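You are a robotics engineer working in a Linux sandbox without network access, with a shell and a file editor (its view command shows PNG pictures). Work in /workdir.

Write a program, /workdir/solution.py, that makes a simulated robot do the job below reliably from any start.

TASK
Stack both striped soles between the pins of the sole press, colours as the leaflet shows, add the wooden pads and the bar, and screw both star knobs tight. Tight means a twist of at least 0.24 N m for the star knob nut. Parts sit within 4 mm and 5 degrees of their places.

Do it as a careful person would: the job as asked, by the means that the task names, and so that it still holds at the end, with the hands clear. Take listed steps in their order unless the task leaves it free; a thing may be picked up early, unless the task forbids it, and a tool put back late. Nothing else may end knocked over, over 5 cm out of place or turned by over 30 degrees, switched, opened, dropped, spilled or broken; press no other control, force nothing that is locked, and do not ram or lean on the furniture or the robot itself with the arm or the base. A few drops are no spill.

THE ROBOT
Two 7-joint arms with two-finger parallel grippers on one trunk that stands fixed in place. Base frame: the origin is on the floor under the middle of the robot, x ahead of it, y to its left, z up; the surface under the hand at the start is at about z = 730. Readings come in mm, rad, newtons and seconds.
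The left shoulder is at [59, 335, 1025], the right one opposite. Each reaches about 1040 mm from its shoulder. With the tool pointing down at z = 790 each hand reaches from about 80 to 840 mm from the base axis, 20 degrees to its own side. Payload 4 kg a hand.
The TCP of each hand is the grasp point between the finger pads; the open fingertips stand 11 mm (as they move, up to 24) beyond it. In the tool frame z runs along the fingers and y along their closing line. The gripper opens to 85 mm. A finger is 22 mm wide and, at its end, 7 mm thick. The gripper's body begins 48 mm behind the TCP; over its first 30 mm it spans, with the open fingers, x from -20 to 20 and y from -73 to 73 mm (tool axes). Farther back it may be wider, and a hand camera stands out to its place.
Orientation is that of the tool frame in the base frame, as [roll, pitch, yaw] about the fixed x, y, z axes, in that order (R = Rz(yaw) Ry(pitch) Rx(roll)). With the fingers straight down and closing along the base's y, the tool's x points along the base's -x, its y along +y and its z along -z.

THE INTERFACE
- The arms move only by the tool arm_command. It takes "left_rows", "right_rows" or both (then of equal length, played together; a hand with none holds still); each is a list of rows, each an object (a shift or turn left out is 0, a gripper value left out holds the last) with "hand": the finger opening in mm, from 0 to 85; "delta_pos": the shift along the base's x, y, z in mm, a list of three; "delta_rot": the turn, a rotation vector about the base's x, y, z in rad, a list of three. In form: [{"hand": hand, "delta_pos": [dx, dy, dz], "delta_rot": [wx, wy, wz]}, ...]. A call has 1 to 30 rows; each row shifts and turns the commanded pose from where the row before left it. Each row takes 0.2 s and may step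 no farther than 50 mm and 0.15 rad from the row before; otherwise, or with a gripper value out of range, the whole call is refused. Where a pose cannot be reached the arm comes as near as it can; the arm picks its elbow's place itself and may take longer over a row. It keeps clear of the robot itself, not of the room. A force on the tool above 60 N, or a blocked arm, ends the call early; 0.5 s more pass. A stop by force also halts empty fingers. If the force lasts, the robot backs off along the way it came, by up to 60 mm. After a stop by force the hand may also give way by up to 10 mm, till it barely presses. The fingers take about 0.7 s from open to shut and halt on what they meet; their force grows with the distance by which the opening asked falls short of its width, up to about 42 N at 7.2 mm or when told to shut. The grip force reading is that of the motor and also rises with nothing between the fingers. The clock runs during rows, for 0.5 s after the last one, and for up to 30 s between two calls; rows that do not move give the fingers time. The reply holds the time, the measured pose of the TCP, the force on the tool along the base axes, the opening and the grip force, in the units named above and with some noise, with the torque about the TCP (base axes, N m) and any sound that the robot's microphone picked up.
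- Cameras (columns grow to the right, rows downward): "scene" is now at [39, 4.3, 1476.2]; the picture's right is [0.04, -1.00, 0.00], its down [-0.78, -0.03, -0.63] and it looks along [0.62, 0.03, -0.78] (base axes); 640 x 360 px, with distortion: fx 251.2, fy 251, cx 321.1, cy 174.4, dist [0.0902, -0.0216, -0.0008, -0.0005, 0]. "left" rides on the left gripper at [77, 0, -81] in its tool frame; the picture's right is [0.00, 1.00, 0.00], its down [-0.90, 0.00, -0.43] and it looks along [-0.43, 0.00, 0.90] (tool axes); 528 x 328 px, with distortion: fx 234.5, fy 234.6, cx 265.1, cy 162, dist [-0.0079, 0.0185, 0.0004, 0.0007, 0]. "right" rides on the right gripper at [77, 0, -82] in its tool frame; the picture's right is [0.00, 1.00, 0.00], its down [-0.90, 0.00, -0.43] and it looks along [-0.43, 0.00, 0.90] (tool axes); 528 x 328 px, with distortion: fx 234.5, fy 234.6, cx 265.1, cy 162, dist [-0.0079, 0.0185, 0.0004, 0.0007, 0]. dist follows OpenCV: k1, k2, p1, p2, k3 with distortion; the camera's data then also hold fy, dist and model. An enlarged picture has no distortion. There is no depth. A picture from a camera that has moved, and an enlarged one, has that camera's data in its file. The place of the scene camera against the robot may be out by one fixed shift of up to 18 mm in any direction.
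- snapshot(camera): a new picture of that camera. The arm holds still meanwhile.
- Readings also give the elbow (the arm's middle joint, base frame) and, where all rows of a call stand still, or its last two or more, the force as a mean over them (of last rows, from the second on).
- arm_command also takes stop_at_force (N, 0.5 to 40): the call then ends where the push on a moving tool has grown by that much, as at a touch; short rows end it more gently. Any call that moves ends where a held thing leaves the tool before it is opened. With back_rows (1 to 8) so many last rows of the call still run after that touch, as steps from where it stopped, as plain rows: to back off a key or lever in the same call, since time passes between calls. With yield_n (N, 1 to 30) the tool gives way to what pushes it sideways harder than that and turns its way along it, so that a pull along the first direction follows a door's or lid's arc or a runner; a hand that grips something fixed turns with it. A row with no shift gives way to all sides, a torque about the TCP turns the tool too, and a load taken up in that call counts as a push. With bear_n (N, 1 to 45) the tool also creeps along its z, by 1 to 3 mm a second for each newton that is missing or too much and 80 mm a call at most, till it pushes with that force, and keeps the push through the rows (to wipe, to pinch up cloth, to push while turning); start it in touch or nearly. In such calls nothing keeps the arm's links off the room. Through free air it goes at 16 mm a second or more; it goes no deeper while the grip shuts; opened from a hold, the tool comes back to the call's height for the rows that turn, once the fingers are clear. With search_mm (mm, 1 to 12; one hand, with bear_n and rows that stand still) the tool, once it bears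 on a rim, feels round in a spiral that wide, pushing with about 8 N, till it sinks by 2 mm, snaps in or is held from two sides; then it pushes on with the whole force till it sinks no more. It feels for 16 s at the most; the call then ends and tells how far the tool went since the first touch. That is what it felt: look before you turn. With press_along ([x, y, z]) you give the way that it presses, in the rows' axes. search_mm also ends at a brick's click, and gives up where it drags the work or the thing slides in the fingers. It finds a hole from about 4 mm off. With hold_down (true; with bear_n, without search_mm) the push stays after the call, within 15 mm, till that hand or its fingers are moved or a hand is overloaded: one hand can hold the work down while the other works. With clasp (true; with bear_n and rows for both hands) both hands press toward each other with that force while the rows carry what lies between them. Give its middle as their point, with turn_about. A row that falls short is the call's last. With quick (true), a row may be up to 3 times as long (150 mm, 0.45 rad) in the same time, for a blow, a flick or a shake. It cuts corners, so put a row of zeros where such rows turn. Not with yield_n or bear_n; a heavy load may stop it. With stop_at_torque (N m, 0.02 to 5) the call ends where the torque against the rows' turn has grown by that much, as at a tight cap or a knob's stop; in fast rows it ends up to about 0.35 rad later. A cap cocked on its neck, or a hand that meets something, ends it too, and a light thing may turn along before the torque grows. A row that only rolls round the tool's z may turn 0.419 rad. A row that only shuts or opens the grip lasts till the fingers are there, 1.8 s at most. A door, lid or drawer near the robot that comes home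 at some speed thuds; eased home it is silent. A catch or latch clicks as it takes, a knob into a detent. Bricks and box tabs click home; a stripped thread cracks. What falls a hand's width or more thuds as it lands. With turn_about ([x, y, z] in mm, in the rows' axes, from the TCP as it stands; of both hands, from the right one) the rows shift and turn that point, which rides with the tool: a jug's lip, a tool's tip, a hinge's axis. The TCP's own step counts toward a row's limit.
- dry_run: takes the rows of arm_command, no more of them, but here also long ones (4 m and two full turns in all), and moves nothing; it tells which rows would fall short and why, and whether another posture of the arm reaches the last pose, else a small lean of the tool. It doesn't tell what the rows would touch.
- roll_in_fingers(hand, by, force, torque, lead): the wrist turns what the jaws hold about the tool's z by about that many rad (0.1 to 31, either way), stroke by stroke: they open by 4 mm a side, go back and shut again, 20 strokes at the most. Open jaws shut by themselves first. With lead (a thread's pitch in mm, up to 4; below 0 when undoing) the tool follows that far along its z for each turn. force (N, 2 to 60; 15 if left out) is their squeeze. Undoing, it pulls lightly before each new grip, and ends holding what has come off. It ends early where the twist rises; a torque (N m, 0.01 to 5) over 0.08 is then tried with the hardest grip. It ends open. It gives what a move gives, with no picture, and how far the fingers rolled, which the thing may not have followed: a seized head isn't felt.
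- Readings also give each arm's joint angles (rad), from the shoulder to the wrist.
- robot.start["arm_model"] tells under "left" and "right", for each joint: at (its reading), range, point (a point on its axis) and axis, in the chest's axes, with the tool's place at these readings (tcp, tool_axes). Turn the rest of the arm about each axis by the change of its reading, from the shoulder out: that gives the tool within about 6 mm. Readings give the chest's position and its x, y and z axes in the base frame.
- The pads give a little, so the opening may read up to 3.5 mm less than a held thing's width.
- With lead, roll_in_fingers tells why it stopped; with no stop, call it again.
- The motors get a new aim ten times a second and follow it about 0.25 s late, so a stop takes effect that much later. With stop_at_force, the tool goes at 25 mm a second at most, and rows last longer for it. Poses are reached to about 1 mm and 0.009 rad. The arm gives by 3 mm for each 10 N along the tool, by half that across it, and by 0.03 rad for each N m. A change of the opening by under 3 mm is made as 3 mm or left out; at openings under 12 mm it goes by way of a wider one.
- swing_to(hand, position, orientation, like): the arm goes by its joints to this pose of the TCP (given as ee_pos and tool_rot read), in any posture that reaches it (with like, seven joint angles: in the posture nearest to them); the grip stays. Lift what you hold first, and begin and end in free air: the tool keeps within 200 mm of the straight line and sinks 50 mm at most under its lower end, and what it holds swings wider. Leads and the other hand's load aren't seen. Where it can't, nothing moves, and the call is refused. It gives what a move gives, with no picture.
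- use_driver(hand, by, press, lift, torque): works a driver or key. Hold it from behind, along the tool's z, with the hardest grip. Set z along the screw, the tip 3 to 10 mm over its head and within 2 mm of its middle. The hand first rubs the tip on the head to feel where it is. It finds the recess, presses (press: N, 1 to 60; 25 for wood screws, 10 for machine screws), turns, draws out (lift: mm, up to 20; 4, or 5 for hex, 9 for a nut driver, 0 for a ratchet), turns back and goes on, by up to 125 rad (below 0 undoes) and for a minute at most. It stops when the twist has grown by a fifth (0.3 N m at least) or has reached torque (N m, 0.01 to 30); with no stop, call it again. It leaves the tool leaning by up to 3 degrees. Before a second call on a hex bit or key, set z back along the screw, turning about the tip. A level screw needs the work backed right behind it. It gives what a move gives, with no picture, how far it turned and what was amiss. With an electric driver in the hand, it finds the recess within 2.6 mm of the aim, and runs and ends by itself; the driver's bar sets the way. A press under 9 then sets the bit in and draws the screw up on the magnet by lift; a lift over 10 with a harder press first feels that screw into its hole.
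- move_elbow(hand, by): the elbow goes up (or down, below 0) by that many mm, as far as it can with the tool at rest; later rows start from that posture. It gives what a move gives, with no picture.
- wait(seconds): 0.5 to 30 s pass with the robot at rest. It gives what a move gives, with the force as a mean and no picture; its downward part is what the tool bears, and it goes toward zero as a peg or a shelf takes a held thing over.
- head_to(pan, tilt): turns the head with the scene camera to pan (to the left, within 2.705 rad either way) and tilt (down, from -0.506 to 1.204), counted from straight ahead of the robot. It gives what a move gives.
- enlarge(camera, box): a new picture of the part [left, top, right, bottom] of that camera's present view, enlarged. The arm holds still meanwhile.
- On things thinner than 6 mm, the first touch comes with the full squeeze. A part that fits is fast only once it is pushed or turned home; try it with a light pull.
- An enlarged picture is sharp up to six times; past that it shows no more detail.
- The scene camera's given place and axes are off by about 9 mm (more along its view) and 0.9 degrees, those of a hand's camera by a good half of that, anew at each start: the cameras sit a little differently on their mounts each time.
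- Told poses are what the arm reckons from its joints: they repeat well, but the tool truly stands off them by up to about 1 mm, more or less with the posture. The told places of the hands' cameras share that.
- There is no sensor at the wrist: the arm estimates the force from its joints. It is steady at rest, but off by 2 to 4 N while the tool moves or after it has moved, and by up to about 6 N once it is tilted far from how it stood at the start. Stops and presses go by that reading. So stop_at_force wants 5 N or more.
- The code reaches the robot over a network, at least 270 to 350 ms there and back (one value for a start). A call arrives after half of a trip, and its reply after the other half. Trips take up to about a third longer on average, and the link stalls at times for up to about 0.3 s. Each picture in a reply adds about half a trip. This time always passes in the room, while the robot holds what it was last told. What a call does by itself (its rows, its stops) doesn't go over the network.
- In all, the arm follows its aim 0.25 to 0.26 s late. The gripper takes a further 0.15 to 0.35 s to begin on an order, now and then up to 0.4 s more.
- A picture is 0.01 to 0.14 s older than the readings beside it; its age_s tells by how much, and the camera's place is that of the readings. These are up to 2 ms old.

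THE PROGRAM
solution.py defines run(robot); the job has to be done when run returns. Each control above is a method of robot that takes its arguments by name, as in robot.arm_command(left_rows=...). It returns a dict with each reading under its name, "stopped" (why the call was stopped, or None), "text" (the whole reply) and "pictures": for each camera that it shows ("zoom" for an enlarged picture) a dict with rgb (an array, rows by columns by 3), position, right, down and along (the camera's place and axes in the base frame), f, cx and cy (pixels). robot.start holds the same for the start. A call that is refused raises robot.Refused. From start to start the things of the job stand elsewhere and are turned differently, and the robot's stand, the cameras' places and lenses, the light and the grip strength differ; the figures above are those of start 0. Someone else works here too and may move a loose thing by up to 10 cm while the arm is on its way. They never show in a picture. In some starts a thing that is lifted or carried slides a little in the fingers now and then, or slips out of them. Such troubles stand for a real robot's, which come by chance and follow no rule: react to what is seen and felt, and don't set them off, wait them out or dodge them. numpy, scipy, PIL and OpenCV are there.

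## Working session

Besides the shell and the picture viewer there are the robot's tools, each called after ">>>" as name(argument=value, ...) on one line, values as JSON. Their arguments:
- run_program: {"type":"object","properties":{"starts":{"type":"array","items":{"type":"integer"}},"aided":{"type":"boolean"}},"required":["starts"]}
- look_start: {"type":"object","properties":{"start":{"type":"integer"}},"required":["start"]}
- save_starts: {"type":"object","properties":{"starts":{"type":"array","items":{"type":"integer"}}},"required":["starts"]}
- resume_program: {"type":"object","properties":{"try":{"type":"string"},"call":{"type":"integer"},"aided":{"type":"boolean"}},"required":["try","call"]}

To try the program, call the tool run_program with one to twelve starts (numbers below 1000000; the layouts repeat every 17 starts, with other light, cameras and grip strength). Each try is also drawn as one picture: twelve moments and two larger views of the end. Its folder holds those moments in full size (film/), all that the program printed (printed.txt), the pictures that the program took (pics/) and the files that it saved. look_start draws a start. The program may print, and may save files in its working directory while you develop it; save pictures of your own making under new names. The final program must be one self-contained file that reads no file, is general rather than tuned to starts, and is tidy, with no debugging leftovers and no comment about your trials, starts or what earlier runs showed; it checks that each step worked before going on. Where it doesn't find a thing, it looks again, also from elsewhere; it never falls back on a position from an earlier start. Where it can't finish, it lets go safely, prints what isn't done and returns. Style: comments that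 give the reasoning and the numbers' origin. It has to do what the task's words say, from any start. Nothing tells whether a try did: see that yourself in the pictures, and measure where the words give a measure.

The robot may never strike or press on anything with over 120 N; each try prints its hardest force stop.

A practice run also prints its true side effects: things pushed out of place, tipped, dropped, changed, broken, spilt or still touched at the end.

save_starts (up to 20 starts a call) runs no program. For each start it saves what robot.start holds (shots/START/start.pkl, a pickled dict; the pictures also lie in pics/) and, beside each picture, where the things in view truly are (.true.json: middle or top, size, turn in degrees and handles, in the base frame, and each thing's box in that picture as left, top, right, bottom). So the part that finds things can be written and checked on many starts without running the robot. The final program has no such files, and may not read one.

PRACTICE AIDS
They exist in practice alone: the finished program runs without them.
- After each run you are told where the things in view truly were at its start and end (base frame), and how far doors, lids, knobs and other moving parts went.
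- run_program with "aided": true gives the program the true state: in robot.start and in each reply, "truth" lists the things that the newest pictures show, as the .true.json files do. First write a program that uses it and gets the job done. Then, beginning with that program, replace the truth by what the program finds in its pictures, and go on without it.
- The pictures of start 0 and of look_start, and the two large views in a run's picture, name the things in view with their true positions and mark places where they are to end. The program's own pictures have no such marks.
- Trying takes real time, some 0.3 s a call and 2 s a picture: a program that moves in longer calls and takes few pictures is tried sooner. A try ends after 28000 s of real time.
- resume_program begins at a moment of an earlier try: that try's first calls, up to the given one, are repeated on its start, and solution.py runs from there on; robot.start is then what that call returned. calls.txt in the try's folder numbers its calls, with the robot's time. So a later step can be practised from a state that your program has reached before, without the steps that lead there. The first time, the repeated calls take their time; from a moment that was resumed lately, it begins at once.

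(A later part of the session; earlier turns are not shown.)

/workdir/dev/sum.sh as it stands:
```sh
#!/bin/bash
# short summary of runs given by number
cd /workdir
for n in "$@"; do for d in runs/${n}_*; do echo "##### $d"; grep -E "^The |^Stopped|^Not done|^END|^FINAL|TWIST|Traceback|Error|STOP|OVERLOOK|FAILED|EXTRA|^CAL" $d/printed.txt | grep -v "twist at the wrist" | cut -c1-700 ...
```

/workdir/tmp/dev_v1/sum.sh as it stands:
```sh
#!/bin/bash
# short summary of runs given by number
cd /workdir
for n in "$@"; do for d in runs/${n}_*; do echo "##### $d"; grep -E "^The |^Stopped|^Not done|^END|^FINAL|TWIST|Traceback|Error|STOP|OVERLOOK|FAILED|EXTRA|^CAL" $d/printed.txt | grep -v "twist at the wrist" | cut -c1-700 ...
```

```bash
cd /workdir && dev/sum.sh 022 | grep -v FINAL | cut -c1-330
```

```text
##### runs/022_start12
CAL left mount err [ 8.1  2.1 -5.1 -0.3  3.5 -1.1] press [ 598.8 -120.4  742.3] [-0.01, 0.07, 0.03] cpu 3.9 [0.721, 0.661, 0.035, 1.813, -0.194, 0.063, 0.183]
CAL right mount err [-0.5 -3.2 -0.2  1.3  2.1 -0.7] press [ 599.9 -120.4  743.1] [-0.02, 0.01, -0.12] cpu 4.1 [0.377, 0.463, 0.012, 2.234, 0.091, -0.152, -0.087]
   STOP call 316 arm_command stopped in row 7 (left hand): the force on the tool changed by as much as was asked; the commanded pose now lies on the row's line, as far along as the tool got
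   STOP call 317 arm_command stopped in row 3 (left hand): it sank and bears again, or is held from two sides; the commanded pose is now the measured one
   EXTRA call 317 {'the left tool went since the first touch': [0.0, -0.1, -0.1]}
   TWIST [383] right knob turned 0.272 twist -0.03 [0.0, 0.02, 0.05, 0.08, 0.12, 0.09, 0.07] [0.11, 0.12, 0.13, 0.12, 0.12, 0.14, 0.14, 0.16, 0.13, 0.14, 0.11, 0.13, 0.12, 0.1, 0.05, 0.05, 0.01, 0.05, 0.07, 0.04] ['0.83', '0.88'] err [-0.3 -0.4  1.6] true yaw 101.0 tilt 0
   TWIST [416] right knob turned -0.011 twist 0.14 [0.08, 0.04, 0.04, 0.05, 0.05, -0.01, -0.02] [0.47, 0.48, 0.42, 0.37, 0.04, 0.09, 0.28, 0.4, 0.38, 0.27, -0.04, 0.37, 0.38, 0.36, 0.23, 0.06, 0.24, 0.07, 0.06, 0.4] ['0.89', '0.85'] 
   TWIST [448] right knob turned -0.011 twist 0.22 [0.06, 0.08, 0.13, 0.09, 0.09, 0.1, 0.04] [0.49, 0.54, 0.13, 0.14, 0.41, 0.31, 0.23, 0.22, 0.02, 0.08, 0.13, 0.42, 0.16, 0.3, -0.05, 0.12, 0.29, 0.28, 0.48, 0.36] ['0.87', '0.93'] 
   TWIST [480] right knob turned -0.010 twist 0.08 [0.05, 0.02, 0.05, 0.02, -0.01, 0.02, 0.06] [0.13, 0.56, 0.35, 0.59, 0.46, 0.31, 0.43, 0.54, 0.29, -0.2, 0.43, 0.07, 0.19, 0.1, -0.02, -0.12, 0.05, -0.08, 0.33, 0.33] ['0.87', '0.88'] 
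   TWIST [512] right knob turned -0.011 twist 0.15 [0.14, 0.13, 0.09, 0.12, 0.09, 0.12, 0.11] [0.48, 0.15, 0.21, 0.62, 0.53, 0.06, 0.53, 0.48, -0.13, 0.1, 0.26, 0.41, 0.35, 0.15, -0.21, -0.08, 0.11, 0.4, 0.48, 0.39] ['0.93', '0.90'] 
   TWIST [544] right knob turned -0.007 twist 0.09 [0.17, 0.17, 0.12, 0.14, 0.15, 0.16, 0.15] [0.2, 0.5, 0.41, 0.66, 0.47, 0.16, 0.3, 0.55, 0.49, 0.57, 0.13, 0.31, 0.42, 0.2, 0.12, 0.26, 0.19, 0.2, 0.29, 0.27] ['0.87', '0.87'] 
   TWIST [576] right knob turned -0.009 twist 0.12 [0.02, 0.02, -0.02, -0.05, 0.02, 0.04, 0.09] [0.24, 0.42, 0.59, 0.04, 0.61, 0.32, 0.49, 0.52, 0.41, 0.09, 0.51, 0.28, 0.15, 0.33, 0.41, 0.36, -0.22, 0.22, 0.07, 0.24] ['0.86', '0.88'] 
   TWIST [608] right knob turned -0.011 twist 0.18 [0.09, 0.08, 0.11, 0.14, 0.15, 0.12, 0.11] [0.22, 0.67, 0.57, 0.35, 0.37, 0.46, 0.39, 0.53, 0.5, -0.09, 0.45, 0.45, 0.39, 0.15, 0.26, 0.29, 0.31, 0.14, 0.33, 0.43] ['0.92', '0.87'] 
The right knob: it does not get tight; its twist is 0.18 N m.
   TWIST [643] right knob turned -0.007 twist 0.12 [0.14, 0.13, 0.12, 0.06, 0.06, 0.03, 0.07] [0.2, 0.49, 0.48, 0.11, 0.6, 0.5, 0.45, 0.35, 0.18, 0.21, 0.48, 0.41, 0.43, 0.34, 0.14, 0.32, 0.22, -0.09, 0.22, 0.3] ['0.88', '0.86'] 
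   TWIST [675] right knob turned -0.007 twist 0.19 [0.09, 0.08, 0.07, 0.02, -0.03, 0.0, 0.08] [0.62, 0.48, 0.31, 0.53, 0.06, 0.47, 0.52, 0.51, 0.03, 0.38, 0.3, 0.4, 0.36, 0.45, 0.34, 0.15, 0.18, 0.18, 0.26, 0.34] ['0.91', '0.89'] 
   TWIST [707] right knob turned -0.012 twist 0.14 [0.04, 0.05, 0.05, 0.04, -0.02, 0.03, 0.03] [0.19, 0.18, 0.35, 0.2, 0.54, 0.54, -0.05, 0.49, 0.29, 0.35, 0.41, 0.39, 0.38, 0.34, 0.22, 0.21, 0.18, -0.02, 0.25, 0.21] ['0.89', '0.86'] 
   TWIST [739] right knob turned -0.012 twist 0.17 [-0.02, 0.01, 0.02, 0.04, -0.01, 0.06, 0.05] [0.57, 0.57, 0.4, 0.21, 0.57, 0.16, 0.53, 0.48, 0.09, 0.28, 0.22, 0.34, 0.4, 0.15, 0.22, 0.25, 0.29, -0.06, 0.14, 0.39] ['0.86', '0.84'] 
   TWIST [771] right knob turned -0.010 twist 0.10 [0.14, 0.11, 0.13, 0.14, 0.16, 0.13, 0.12] [0.59, 0.61, 0.58, 0.1, 0.58, 0.38, 0.4, 0.37, 0.45, 0.35, 0.42, 0.21, 0.42, 0.38, 0.33, 0.22, 0.14, 0.28, 0.19, 0.35] ['0.86', '0.88'] 
   TWIST [803] right knob turned -0.012 twist 0.14 [0.04, 0.0, 0.02, -0.01, 0.03, 0.05, 0.02] [0.21, 0.23, 0.57, 0.47, 0.05, 0.35, 0.44, 0.07, 0.07, 0.27, 0.09, 0.27, 0.19, 0.24, 0.19, 0.2, 0.09, 0.03, 0.22, 0.26] ['0.86', '0.90'] 
   TWIST [835] right knob turned -0.010 twist 0.19 [0.12, 0.15, 0.1, 0.05, 0.07, 0.13, 0.08] [0.28, 0.57, 0.35, 0.41, 0.58, 0.2, 0.54, 0.37, 0.35, 0.13, 0.47, 0.42, 0.2, 0.41, 0.26, 0.24, 0.25, 0.25, 0.33, 0.34] ['0.89', '0.88'] 
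   TWIST [867] right knob turned -0.011 twist 0.08 [0.0, 0.03, 0.06, 0.13, 0.14, 0.15, 0.07] [0.16, 0.39, 0.33, 0.6, 0.24, 0.44, 0.54, 0.48, 0.33, 0.26, 0.43, 0.42, 0.49, 0.46, 0.35, 0.11, 0.32, 0.17, 0.05, 0.25] ['0.89', '0.87'] 
The right knob: it does not get tight; its twist is 0.08 N m.
   TWIST [902] right knob turned -0.009 twist 0.17 [0.14, 0.1, 0.08, 0.06, 0.06, 0.08, 0.09] [0.67, 0.65, 0.13, 0.56, 0.55, 0.09, 0.6, 0.36, 0.46, 0.34, 0.46, 0.44, 0.04, 0.24, 0.25, 0.39, 0.21, 0.14, 0.28, 0.2] ['0.84', '0.88'] 
   TWIST [934] right knob turned -0.010 twist 0.13 [0.16, 0.16, 0.14, 0.15, 0.15, 0.14, 0.15] [0.26, 0.71, 0.66, 0.27, 0.66, 0.48, 0.04, 0.28, 0.6, 0.51, 0.32, 0.48, 0.46, 0.34, 0.41, 0.37, 0.15, 0.08, 0.37, 0.42] ['0.89', '0.88'] 
   TWIST [966] right knob turned -0.008 twist 0.23 [0.02, 0.0, 0.01, -0.01, -0.01, -0.01, 0.07] [-0.01, 0.41, 0.56, 0.27, -0.09, 0.36, 0.46, 0.36, 0.22, 0.5, 0.34, 0.12, 0.46, 0.25, 0.17, 0.21, 0.36, 0.22, 0.11, 0.27] ['0.87', '0.88'] 
   TWIST [998] right knob turned -0.013 twist 0.18 [0.04, 0.04, 0.02, 0.02, 0.07, 0.07, 0.04] [0.58, 0.32, 0.19, 0.55, 0.52, 0.39, 0.05, 0.17, 0.5, 0.36, 0.03, 0.27, 0.28, 0.37, 0.33, 0.21, 0.27, 0.13, 0.24, 0.28] ['0.87', '0.90'] 
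   TWIST [1030] right knob turned -0.009 twist 0.19 [-0.08, -0.06, 0.01, -0.02, -0.02, -0.04, -0.04] [-0.01, 0.5, 0.5, 0.07, 0.25, 0.43, 0.01, 0.12, 0.28, 0.36, 0.29, 0.08, 0.28, 0.25, 0.19, 0.11, 0.19, -0.19, 0.3, 0.4] ['0.87', '0.88'] 
   TWIST [1062] right knob turned -0.009 twist 0.14 [-0.05, -0.03, -0.03, 0.01, -0.01, -0.03, 0.02] [0.6, 0.59, 0.12, 0.41, 0.22, 0.32, 0.44, 0.47, 0.07, 0.05, 0.4, 0.3, 0.3, 0.18, 0.32, 0.31, 0.06, 0.1, 0.18, -0.02] ['0.84', '0.88'] 
   TWIST [1094] right knob turned -0.008 twist 0.16 [0.09, 0.06, 0.06, 0.12, 0.12, 0.15, 0.14] [0.32, 0.72, 0.67, 0.57, 0.59, 0.19, 0.62, 0.61, 0.01, 0.58, 0.28, 0.18, 0.36, 0.45, 0.18, 0.45, 0.27, 0.29, 0.03, 0.29] ['0.86', '0.87'] 
   TWIST [1126] right knob turned -0.008 twist 0.13 [0.08, 0.13, 0.16, 0.17, 0.2, 0.18, 0.15] [0.4, 0.57, 0.66, 0.52, 0.49, 0.63, 0.6, 0.02, 0.28, 0.56, 0.56, 0.13, 0.29, 0.27, 0.49, 0.38, 0.4, 0.37, 0.16, 0.15] ['0.89', '0.89'] 
The right knob: it does not get tight; its twist is 0.13 N m.
   TWIST [1161] right knob turned -0.006 twist 0.19 [0.03, 0.05, 0.08, 0.09, 0.1, 0.04, 0.04] [0.21, 0.61, 0.62, 0.54, 0.11, 0.49, 0.44, 0.47, 0.42, 0.34, 0.3, 0.51, 0.38, 0.34, 0.3, 0.33, 0.19, 0.31, 0.22, 0.22] ['0.89', '0.91'] 
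   TWIST [1193] right knob turned -0.009 twist 0.19 [0.09, 0.08, 0.07, 0.11, 0.11, 0.09, 0.1] [0.19, 0.62, 0.55, 0.24, 0.55, 0.24, 0.38, 0.58, -0.03, 0.18, 0.16, 0.46, 0.43, 0.43, 0.25, 0.41, 0.12, 0.13, 0.38, 0.4] ['0.90', '0.90'] 
   TWIST [1225] right knob turned -0.009 twist 0.10 [0.07, 0.06, 0.1, 0.07, 0.04, 0.05, 0.11] [0.45, 0.22, 0.35, 0.61, 0.46, 0.52, -0.1, 0.3, 0.4, 0.47, 0.36, 0.34, 0.37, 0.1, 0.32, 0.17, 0.29, 0.21, -0.04, 0.25] ['0.87', '0.85'] 
   TWIST [1257] right knob turned -0.008 twist 0.14 [0.08, 0.08, 0.08, 0.07, 0.06, 0.04, 0.07] [0.39, 0.42, 0.66, 0.13, 0.32, 0.63, 0.36, 0.52, 0.49, -0.21, 0.5, 0.2, 0.4, 0.2, 0.19, 0.12, 0.41, 0.27, -0.02, 0.27] ['0.84', '0.88'] 
   TWIST [1289] right knob turned -0.009 twist 0.07 [0.06, 0.1, 0.11, 0.14, 0.07, 0.08, 0.09] [0.46, 0.64, 0.45, 0.05, 0.62, 0.59, 0.44, 0.53, 0.34, 0.56, 0.55, 0.51, 0.41, 0.08, 0.37, 0.17, 0.08, 0.2, 0.16, 0.24] ['0.89', '0.89'] 
   TWIST [1321] right knob turned -0.011 twist 0.20 [0.04, 0.04, 0.09, 0.06, 0.07, 0.09, 0.12] [0.29, 0.71, 0.55, 0.28, 0.64, 0.53, -0.08, 0.48, 0.62, 0.02, 0.37, 0.53, 0.09, 0.21, 0.37, 0.42, 0.43, 0.19, 0.26, 0.07] ['0.91', '0.90'] 
   TWIST [1353] right knob turned -0.010 twist 0.11 [0.04, 0.1, 0.08, 0.13, 0.1, 0.13, 0.07] [0.63, 0.64, 0.35, 0.08, 0.55, 0.55, 0.5, 0.4, 0.17, 0.36, 0.55, 0.46, 0.24, 0.24, 0.25, 0.17, 0.25, 0.3, 0.27, 0.08] ['0.87', '0.89'] 
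   TWIST [1370] right knob turned -0.004 twist 0.49 [0.12, 0.14, 0.13, 0.11, 0.13, 0.12, 0.12] [0.67, 0.69, 0.68, 0.43, 0.6] ['0.90', '0.90'] 
The right knob holds a twist of 0.49 N m.
   TWIST [1409] left knob turned 0.154 twist 0.35 [0.01, -0.02, -0.06, -0.07, -0.08, -0.09, -0.08] [0.22, 0.34, 0.32, 0.21, 0.31, 0.34, 0.17, 0.27, 0.33, 0.36, -0.03, 0.29, 0.27, 0.27, 0.37, 0.31, 0.3, 0.14, 0.35, 0.31] ['0.96', '0.91'] 
   TWIST [1442] left knob turned 0.298 twist 0.08 [0.11, 0.09, 0.09, 0.07, 0.04, 0.07, 0.07] [0.22, 0.42, 0.2, 0.33, 0.31, 0.38, 0.37, 0.4, 0.14, 0.07, 0.07, 0.28, 0.1, 0.03, 0.18, 0.35, -0.02, -0.06, 0.34, 0.17] ['0.89', '0.86'] 
   TWIST [1475] left knob turned 0.209 twist 0.27 [0.0, 0.04, 0.01, 0.0, 0.03, 0.08, 0.04] [0.36, 0.31, 0.37, 0.32, 0.42, 0.41, 0.16, 0.22, 0.44, 0.36, 0.19, 0.35, 0.34, 0.18, 0.45, 0.05, 0.4, 0.4, 0.34, 0.32] ['0.88', '0.93'] 
   TWIST [1508] left knob turned 0.166 twist 0.14 [0.05, 0.08, 0.06, 0.08, 0.07, 0.05, -0.03] [0.07, 0.16, 0.12, 0.41, 0.13, 0.41, 0.32, 0.44, 0.46, 0.06, 0.24, 0.01, 0.36, 0.41, 0.37, 0.28, 0.24, -0.01, 0.21, 0.23] ['0.96', '0.93'] 
   TWIST [1527] left knob turned 0.035 twist 0.48 [0.11, 0.07, 0.1, 0.1, 0.06, 0.1, 0.1] [0.52, 0.43, 0.67, 0.34, 0.66, 0.75] ['0.93', '0.90'] 
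The left knob holds a twist of 0.48 N m.
   TWIST [1566] right knob turned -0.012 twist 0.00 [0.03, 0.08, 0.08, 0.1, 0.1, 0.06, 0.06] [-0.01, 0.57, 0.32, -0.2, 0.53, 0.41, 0.46, 0.38, 0.37, 0.46, 0.25, 0.38, 0.06, 0.29, 0.36, 0.23, 0.2, -0.13, 0.22, -0.12] ['0.87', '0.88'] 
   TWIST [1598] right knob turned -0.008 twist 0.13 [0.08, 0.07, 0.02, 0.05, 0.08, 0.08, 0.05] [0.06, 0.61, 0.36, 0.5, 0.04, 0.53, 0.01, 0.07, -0.01, 0.39, 0.4, 0.37, -0.2, 0.3, 0.28, -0.02, 0.03, 0.25, 0.28, 0.4] ['0.86', '0.91'] 
   TWIST [1630] right knob turned -0.013 twist 0.14 [0.1, 0.11, 0.1, 0.12, 0.1, 0.1, 0.09] [0.3, 0.1, 0.47, 0.36, 0.3, 0.13, 0.32, 0.06, 0.08, -0.26, 0.32, 0.34, -0.25, 0.28, -0.11, 0.17, 0.13, 0.34, 0.12, 0.44] ['0.86', '0.86'] 
   TWIST [1662] right knob turned -0.010 twist 0.20 [0.05, 0.05, 0.06, 0.07, 0.08, 0.08, 0.07] [0.5, 0.13, 0.6, 0.2, 0.21, 0.52, 0.21, 0.14, 0.3, 0.22, 0.11, 0.08, 0.12, 0.29, 0.24, 0.31, -0.05, 0.4, 0.3, 0.36] ['0.86', '0.92'] 
   TWIST [1694] right knob turned -0.012 twist 0.18 [-0.05, -0.07, -0.04, -0.03, 0.0, 0.0, 0.03] [0.05, 0.45, 0.59, 0.08, 0.45, 0.4, 0.48, 0.44, 0.4, 0.36, 0.23, -0.11, 0.16, 0.42, 0.07, 0.12, 0.29, 0.31, 0.18, -0.08] ['0.86', '0.89'] 
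   TWIST [1726] right knob turned -0.010 twist 0.08 [-0.08, -0.07, -0.04, -0.04, 0.02, -0.02, 0.01] [0.54, 0.22, 0.2, 0.5, 0.05, 0.41, 0.19, 0.21, -0.12, 0.21, 0.28, 0.29, 0.3, 0.14, 0.12, 0.14, 0.16, 0.07, -0.17, 0.1] ['0.85', '0.88'] 
   TWIST [1744] right knob turned 0.001 twist 0.49 [-0.01, -0.03, -0.05, 0.0, 0.01, 0.1, 0.12] [0.49, 0.35, 0.49, 0.54, 0.56, 0.62] ['0.89', '0.90'] 
The right knob holds a twist of 0.49 N m.
   TWIST [1768] left knob turned 0.027 twist 0.51 [0.12, 0.11, 0.09, 0.12, 0.14, 0.14, 0.09] [0.71, 0.77, 0.55, 0.59, 0.52] ['0.94', '0.94'] 
The left knob holds a twist of 0.51 N m.
Not done: nothing
END calls 1774 t 2968.9 cpu 40.239137529
##### runs/022_start16
CAL left mount err [-2.7 -0.2 -9.4 -2.3 -4.7  6.2] press [649.7 -20.1 742. ] [0.01, -0.01, 0.01] cpu 3.9 [0.511, 0.627, -0.016, 1.916, 0.003, -0.002, 0.012]
CAL right mount err [ 0.5  3.8  7.5  1.  -4.3 -3.7] press [649.7 -20.  742.6] [0.02, 0.01, -0.11] cpu 4.1 [0.463, 0.579, -0.009, 1.957, 0.827, 0.0, -0.813]
The bar: it cannot be made out in the fingers.
The bar: the right arm did not arrive (out of reach).
The bar: it cannot be made out in the fingers.
The bar: the right arm did not arrive (out of reach).
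   STOP call 362 arm_command stopped in row 5 (right hand): the held thing left the tool; the commanded pose is now the measured one
The bar: the right arm did not arrive (stopped in row 5 (right hand): the held thing left the tool; the commanded pose is now the measured one).
OVERLOOK [366] bar [825.5 -28.3 826.3] sup 1.00 n4 [830.5 -29.7 743.5] [0.38, 2.21, -4.09] err [-0.7  0.4 -0.5] true yaw -94.0 tilt 0 cpu 0.5
  [370 t710] look bar FAILED sup 0.23 n1 [823.6 -36.7 744.4] [3.04, -0.09, -5.13] err [  6.6 -74.3   0.4] true yaw -94.0 tilt 0  | seat [174.  -16.4 -56.2]
The bar: it is not where it was.
OVERLOOK [373] bar [830.3 -30.1 744.6] sup 0.93 n4 [816.2  36.7 741.7] [1.92, -2.28, -4.34] err [-0.5 -1.1 -2.3] true yaw -94.0 tilt 0 cpu 0.5
The bar: it cannot be made out in the fingers.
The bar: the right arm did not arrive (out of reach).
Stopped: the bar failed 8 times.
Not done: bar, left knob, right knob
END calls 399 t 768.6 cpu 37.10047994
##### runs/022_start4
CAL left mount err [ 4.6  2.2  6.3 -8.1  4.8  1.3] press [649.4  28.8 742.2] [0.02, -0.03, -0.12] cpu 4.0 [0.473, 0.581, -0.005, 1.957, -0.15, 0.0, 0.164]
CAL right mount err [-0.7  6.6  9.1 -0.7  8.8  6.9] press [649.1  28.7 741.8] [-0.08, 0.05, -0.35] cpu 4.1 [0.429, 0.627, -0.145, 1.868, 1.033, 0.084, -0.988]
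The left black layer: the fingers do not hold it.
The left black layer: the fingers do not hold it.
The left black layer: the fingers do not hold it.
The left black layer: the fingers do not hold it.
The left black layer: the fingers do not hold it.
The left black layer: the fingers do not hold it.
The left black layer: the fingers do not hold it.
The left black layer: the fingers do not hold it.
Stopped: the left black layer failed 8 times.
Not done: left black layer, right black layer, left orange layer, right orange layer, left white layer, right white layer, left blue layer, right blue layer, left yellow layer, right yellow layer, left pad, right pad, bar, left knob, right knob
END calls 109 t 226.6 cpu 23.203547436
##### runs/022_start9
CAL left mount err [ -2.8  -0.3 -11.   -7.7   1.7   3.6] press [ 599.9 -120.2  741.9] [-0.0, -0.05, 0.05] cpu 3.9 [0.684, 0.658, -0.002, 1.847, -0.038, 0.037, 0.051]
CAL right mount err [1.3 4.5 2.6 6.7 1.9 0.2] press [ 600.7 -120.   743.1] [-0.03, -0.02, -0.06] cpu 4.1 [0.466, 0.469, 0.141, 2.231, 0.419, -0.171, -0.426]
The left black layer: the fingers do not hold it.
The left black layer: the fingers do not hold it.
The left black layer: the fingers do not hold it.
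The left black layer: the fingers do not hold it.
The left black layer: the fingers do not hold it.
The left black layer: the fingers do not hold it.
The left black layer: the fingers do not hold it.
The left black layer: the fingers do not hold it.
Stopped: the left black layer failed 8 times.
Not done: left black layer, right black layer, left orange layer, right orange layer, left white layer, right white layer, left blue layer, right blue layer, left yellow layer, right yellow layer, left pad, right pad, bar, left knob, right knob
END calls 114 t 219.2 cpu 23.42677505
```

```bash
cd /workdir
grep -v "^  *$" runs/022_start16/printed.txt | sed -n '/== bar/,$p' | grep -v FINAL | cut -c1-250 | head -36; grep -hE "hand .* layer" runs/022_start16/printed.txt runs/022_start12/printed.txt | cut -c1-220 | awk 'NR%5==1'
```

```text
== bar at call 306 t 588
GRIP bar right hold [ -0.  -14.4  16. ] [28.71, -28.71, 86.64] roll [-0. -8.  0.] cpu 0.1 [0.262, 0.96, -0.394, 1.07, 0.356, 1.173, -0.709]
      free [825.8 -26.1 739.2] [-0.3, 1.03, -6.3] 1.00
  [308 t592] look bar sup 0.99 n3 [824.8 -29.6 744.6] [-0.0, 0.0, -6.3] err [-0.2 -0.6  0.6] true yaw -96.0 tilt 0  | seat [175.1  -9.3 -56. ]
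GRIP bar right hold [ -0.  -14.4  16. ] [28.71, -28.71, 86.64] roll [-0. -8.  0.] cpu 0.1 [-0.002, 1.372, -1.014, 0.429, 0.415, 1.157, 1.297]
      free [825.6 -25.6 739.7] [-0.83, 1.34, -6.26] 1.00
  [310 t594] look bar sup 1.00 n3 [824.6 -29.5 744.6] [-0.0, 0.0, -6.18] err [-0.4 -0.5  0.6] true yaw -96.0 tilt 0  | seat [174.9  -9.2 -56. ]
      free [825.  -28.7 744.5] [-0.48, -0.42, -6.33] 1.00
  [312 t597] look bar sup 1.00 n3 [825.  -29.6 744.6] [-0.0, 0.0, -6.28] err [-0.  -0.6  0.6] true yaw -96.0 tilt 0  | seat [175.3  -9.3 -56. ]
      reach [820.7 -43.6 760.4] [20.49, -35.61, 83.04] aside -0.0 room 5.2
  [319 t609] hand bar sup 0.66 n32 [648.3 -21.5 841. ] [0.5, 0.27, 0.59] err [-0.7 -2.4 -6. ] true yaw -89.0 tilt 2 | hold [  0.8 -12.8  23. ] [28.49, -28.7, 86.11] gap 26.0 f 39.2 | seat [-1.4 -1.5 40.3]
The bar: it cannot be made out in the fingers.
GRIP bar right hold [ -0.  -14.4  13.5] [28.71, -28.71, 86.64] roll [-0. -0.  0.] cpu 0.1 [0.005, 1.37, -0.998, 0.421, 0.419, 1.161, 1.272]
      free [827.1 -25.7 739.8] [-0.55, 0.63, -6.07] 1.00
  [328 t632] look bar sup 1.00 n3 [826.3 -29.1 744.6] [-0.0, 0.0, -6.08] err [-0.7 -0.1  0.6] true yaw -96.0 tilt 0  | seat [176.6  -8.8 -56. ]
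The bar: the right arm did not arrive (out of reach).
GRIP bar right hold [ -0.  -14.4  16. ] [28.71, -28.71, 86.64] roll [-0. -8.  0.] cpu 0.1 [0.035, 1.395, -0.983, 0.305, 0.36, 1.34, 1.248]
      free [826.8 -26.5 742.1] [-0.9, -0.91, -6.1] 1.00
  [332 t638] look bar sup 1.00 n3 [826.4 -29.1 744.6] [-0.0, 0.0, -6.03] err [-0.6 -0.1  0.6] true yaw -96.0 tilt 0  | seat [176.7  -8.8 -56. ]
      free [826.9 -28.7 743.2] [0.16, -0.83, -6.1] 1.00
  [334 t641] look bar sup 1.00 n3 [826.6 -29.5 744.6] [-0.0, 0.0, -6.14] err [-0.4 -0.5  0.6] true yaw -96.0 tilt 0  | seat [177.   -9.2 -56. ]
      reach [822.4 -43.6 760.4] [20.54, -35.6, 83.18] aside 0.0 room 5.2
  [341 t655] hand bar sup 0.68 n32 [648.4 -20.8 838.8] [-0.0, -0.06, 0.56] err [-0.6 -1.8 -6.2] true yaw -89.0 tilt 5 | hold [  0.9 -13.   24.6] [28.58, -28.98, 85.99] gap 26.4 f 39.6 | seat [-1.3 -0.8 38.2]
  [344 t658] hand bar sup 0.67 n32 [649.8 -19.9 838.2] [-0.04, -0.04, 0.1] err [-1.2 -2.  -5.8] true yaw -90.0 tilt 5 | hold [  0.8 -12.9  24.6] [28.52, -28.99, 85.98] gap 26.4 f 39.5 | seat [ 0.1  0.1 37.6]
The bar: it cannot be made out in the fingers.
GRIP bar right hold [ -0.  -14.4  13.5] [28.71, -28.71, 86.64] roll [-0. -0.  0.] cpu 0.1 [0.016, 1.382, -1.009, 0.389, 0.426, 1.176, 1.279]
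      free [826.1 -25.2 743.8] [-1.88, -3.59, -5.32] 1.00
  [352 t678] look bar sup 1.00 n3 [825.9 -27.8 744.6] [-0.0, 0.0, -5.28] err [-1.1  0.2  0.6] true yaw -95.0 tilt 0  | seat [176.2  -7.5 -56. ]
The bar: the right arm did not arrive (out of reach).
GRIP bar right hold [ -0.  -26.4  16. ] [28.71, -28.71, 86.64] roll [-0. -8.  0.] cpu 0.1 [0.042, 1.4, -0.99, 0.288, 0.368, 1.356, 1.264]
      free [826.8 -23.8 739.7] [-0.49, 1.39, -5.29] 1.00
  [356 t684] look bar sup 1.00 n3 [825.9 -27.7 744.6] [-0.0, 0.0, -5.26] err [-1.1  0.3  0.6] true yaw -95.0 tilt 0  | seat [176.2  -7.3 -56. ]
      free [826.8 -26.  742.6] [-0.11, 0.81, -5.24] 1.00
  [358 t686] look bar sup 1.00 n3 [826.2 -28.2 744.6] [-0.0, 0.0, -5.23] err [-0.8 -0.2  0.6] true yaw -95.0 tilt 0  | seat [176.5  -7.8 -56. ]
      reach [821.1 -54.2 760.4] [20.86, -35.5, 84.05] aside -0.0 room 5.2
   STOP call 362 arm_command stopped in row 5 (right hand): the held thing left the tool; the commanded pose is now the measured one
  [46 t117] hand left black layer sup 0.97 n2 [649.5  27.7 841.6] [0.05, -0.65, -0.27] err [-0.5 -0.3  0.6] true yaw 91.0 tilt 180 | hold [-23.5   3.8  17. ] [-0.02, 0.5, 3.86] gap 30.8 f 14.5 | seat [-0.2  0.2 93.5]
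  [72 t162] hand right black layer sup 1.00 n2 [649.4 -67.8 839. ] [0.3, 0.98, -0.43]  | hold [-23.5  -3.4  17.9] [-0.02, -0.66, -3.47] gap 31.2 f 14.3 | seat [-0.2 -0.2 90.4]
  [98 t207] hand left orange layer sup 0.98 n2 [648.1  27.2 838.7] [-0.34, 0.12, -0.09]  | hold [-23.2   3.8  18.2] [-0.01, -0.06, 4.02] gap 31.2 f 14.5 | seat [-1.6 -0.3 84.7]
  [122 t252] hand right orange layer sup 0.98 n2 [650.  -67.7 795.2] [0.0, -0.08, 0.24] err [-0.   0.3  0.2] true yaw -90.0 tilt 0 | hold [-23.4  -3.5  18. ] [0.01, 0.12, -3.43] gap 31.2 f 14.2 | seat [ 0.3 -0.1 40.6]
  [148 t301] hand left white layer sup 0.95 n2 [649.4  27.9 761.9] [0.16, -0.1, -0.09] err [-0.6 -0.1  0.9] true yaw 91.0 tilt 179 | hold [-24.    3.6  16.1] [-0.03, 0.26, 4.36] gap 30.8 f 14.4 | seat [-0.2  0.3  1.9]
  [190 t374] hand left blue layer sup 0.98 n2 [649.5  26.7 839.1] [-0.2, 0.05, 0.32] err [-0.5 -0.3  0.1] true yaw 91.0 tilt 180 | hold [-23.4   3.8  18.4] [-0.0, 0.08, 3.4] gap 31.2 f 14.6 | seat [-0.2 -0.9 73.1]
  [214 t419] hand right blue layer sup 0.94 n2 [649.5 -67.2 795.8] [-0.27, -0.33, -0.0] err [-0.5 -0.2  0.8] true yaw -91.0 tilt 0 | hold [-23.5  -3.4  17.6] [0.01, -0.03, -4.01] gap 31.2 f 13.9 | seat [-0.1  0.4 29.2]
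  [252 t493] hand right yellow layer sup 0.93 n2 [648.3 -67.6 840.2] [0.15, -0.64, -0.49] err [-0.7  0.4  1.2] true yaw -91.0 tilt 0 | hold [-22.9  -3.5  17.5] [0.02, 0.65, -3.19] gap 31.2 f 14.6 | seat [-1.3  0.  67.6]
  [48 t120] hand left black layer sup 0.82 n32 [598.9 -72.9 794.5] [-0.11, 0.84, -0.42] err [-0.2 -0.9  0.5] true yaw 90.0 tilt 179 | hold [-23.6   4.1  17.9] [-0.08, -0.02, 3.64] gap 30.7 f 16.0 | seat [ 0.  -0.1 46.2]
  [86 t199] hand left orange layer sup 0.99 n2 [599.4 -73.9 839.7] [0.12, 0.17, -0.62] err [-0.6 -0.9  0.7] true yaw 91.0 tilt 179 | hold [-24.    4.   18.1] [-0.01, 0.27, 4.74] gap 30.7 f 16.5 | seat [ 0.5 -1.1 85.4]
  [110 t246] hand right orange layer sup 0.97 n2 [ 600.2 -168.3  797.4] [-0.27, -0.88, 0.02] err [ 0.2 -0.3  1.4] true yaw -90.0 tilt 0 | hold [-23.4  -3.3  17.7] [0.01, 0.58, -3.14] gap 30.7 f 15.5 | seat [ 0.3 -0.3 42.
  [148 t322] hand right white layer sup 0.84 n2 [ 599.7 -168.2  840.7] [-0.18, -0.22, -1.43] err [ 0.7 -0.2  1.7] true yaw -91.0 tilt 0 | hold [-23.5  -3.4  17.8] [0.0, 0.11, -2.68] gap 31.1 f 14.9 | seat [-0.2 -0.2 79.6
  [172 t367] hand left blue layer sup 0.99 n2 [599.  -72.5 795.3] [-0.14, 0.1, 0.32] err [-1.  -0.5  0.3] true yaw 91.0 tilt 179 | hold [-22.8   4.1  17.4] [-0.02, 0.22, 3.71] gap 30.7 f 16.0 | seat [ 0.1  0.3 29. ]
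  [210 t444] hand left yellow layer sup 1.00 n2 [598.5 -73.3 840.2] [-0.07, -0.35, 0.42] err [-0.4 -1.3  1.2] true yaw 91.0 tilt 180 | hold [-23.5   4.2  17.4] [-0.02, 0.48, 3.39] gap 30.7 f 16.3 | seat [-0.4 -0.5 67.9]
  [234 t487] hand right yellow layer sup 0.96 n2 [ 600.2 -167.9  796.6] [0.1, 0.04, 0.29] err [1.2 0.1 2.6] true yaw -91.0 tilt 1 | hold [-23.9  -3.2  17.3] [0.06, 1.34, -4.17] gap 30.3 f 16.3 | seat [ 0.4  0.1 23.5]
```

```bash
cd /workdir && wc -l dev/*.py && cat dev/build.sh dev/sum.sh
```

```text
  220 dev/a_things.py
  263 dev/b_vision.py
   36 dev/base0.py
  280 dev/c_arm.py
  531 dev/d_job.py
  126 dev/e_debug.py
   51 dev/fit0.py
   48 dev/fit1.py
   15 dev/fk.py
   10 dev/mont.py
   23 dev/mv.py
   19 dev/off.py
   24 dev/t_fingers.py
   14 dev/t_gap.py
   17 dev/t_gap2.py
   16 dev/t_grip.py
   18 dev/t_scene.py
 1711 total
#!/bin/bash
# build.sh [final | path of state pickle to resume from]
cd /workdir
cat dev/a_things.py dev/b_vision.py dev/c_arm.py dev/d_job.py > solution.py
if [ "$1" != final ]; then cat dev/e_debug.py >> solution.py; [ -f dev/f_extra.py ] && cat dev/f_extra.py >> solution.py; if [ -n "$1" ]; then echo "RESUME = '/workdir/$1'" >> solution.py; else echo "RESUME = None" >> solution.py; fi; fi
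python -m pyflakes solution.py 2>/dev/null; python -c "exec(open('solution.py').read())"
#!/bin/bash
# short summary of runs given by number
cd /workdir
for n in "$@"; do for d in runs/${n}_*; do echo "##### $d"; grep -E "^The |^Stopped|^Not done|^END|^FINAL|TWIST|Traceback|Error|STOP|OVERLOOK|FAILED|EXTRA|^CAL" $d/printed.txt | grep -v "twist at the wrist" | cut -c1-700; done; done
```

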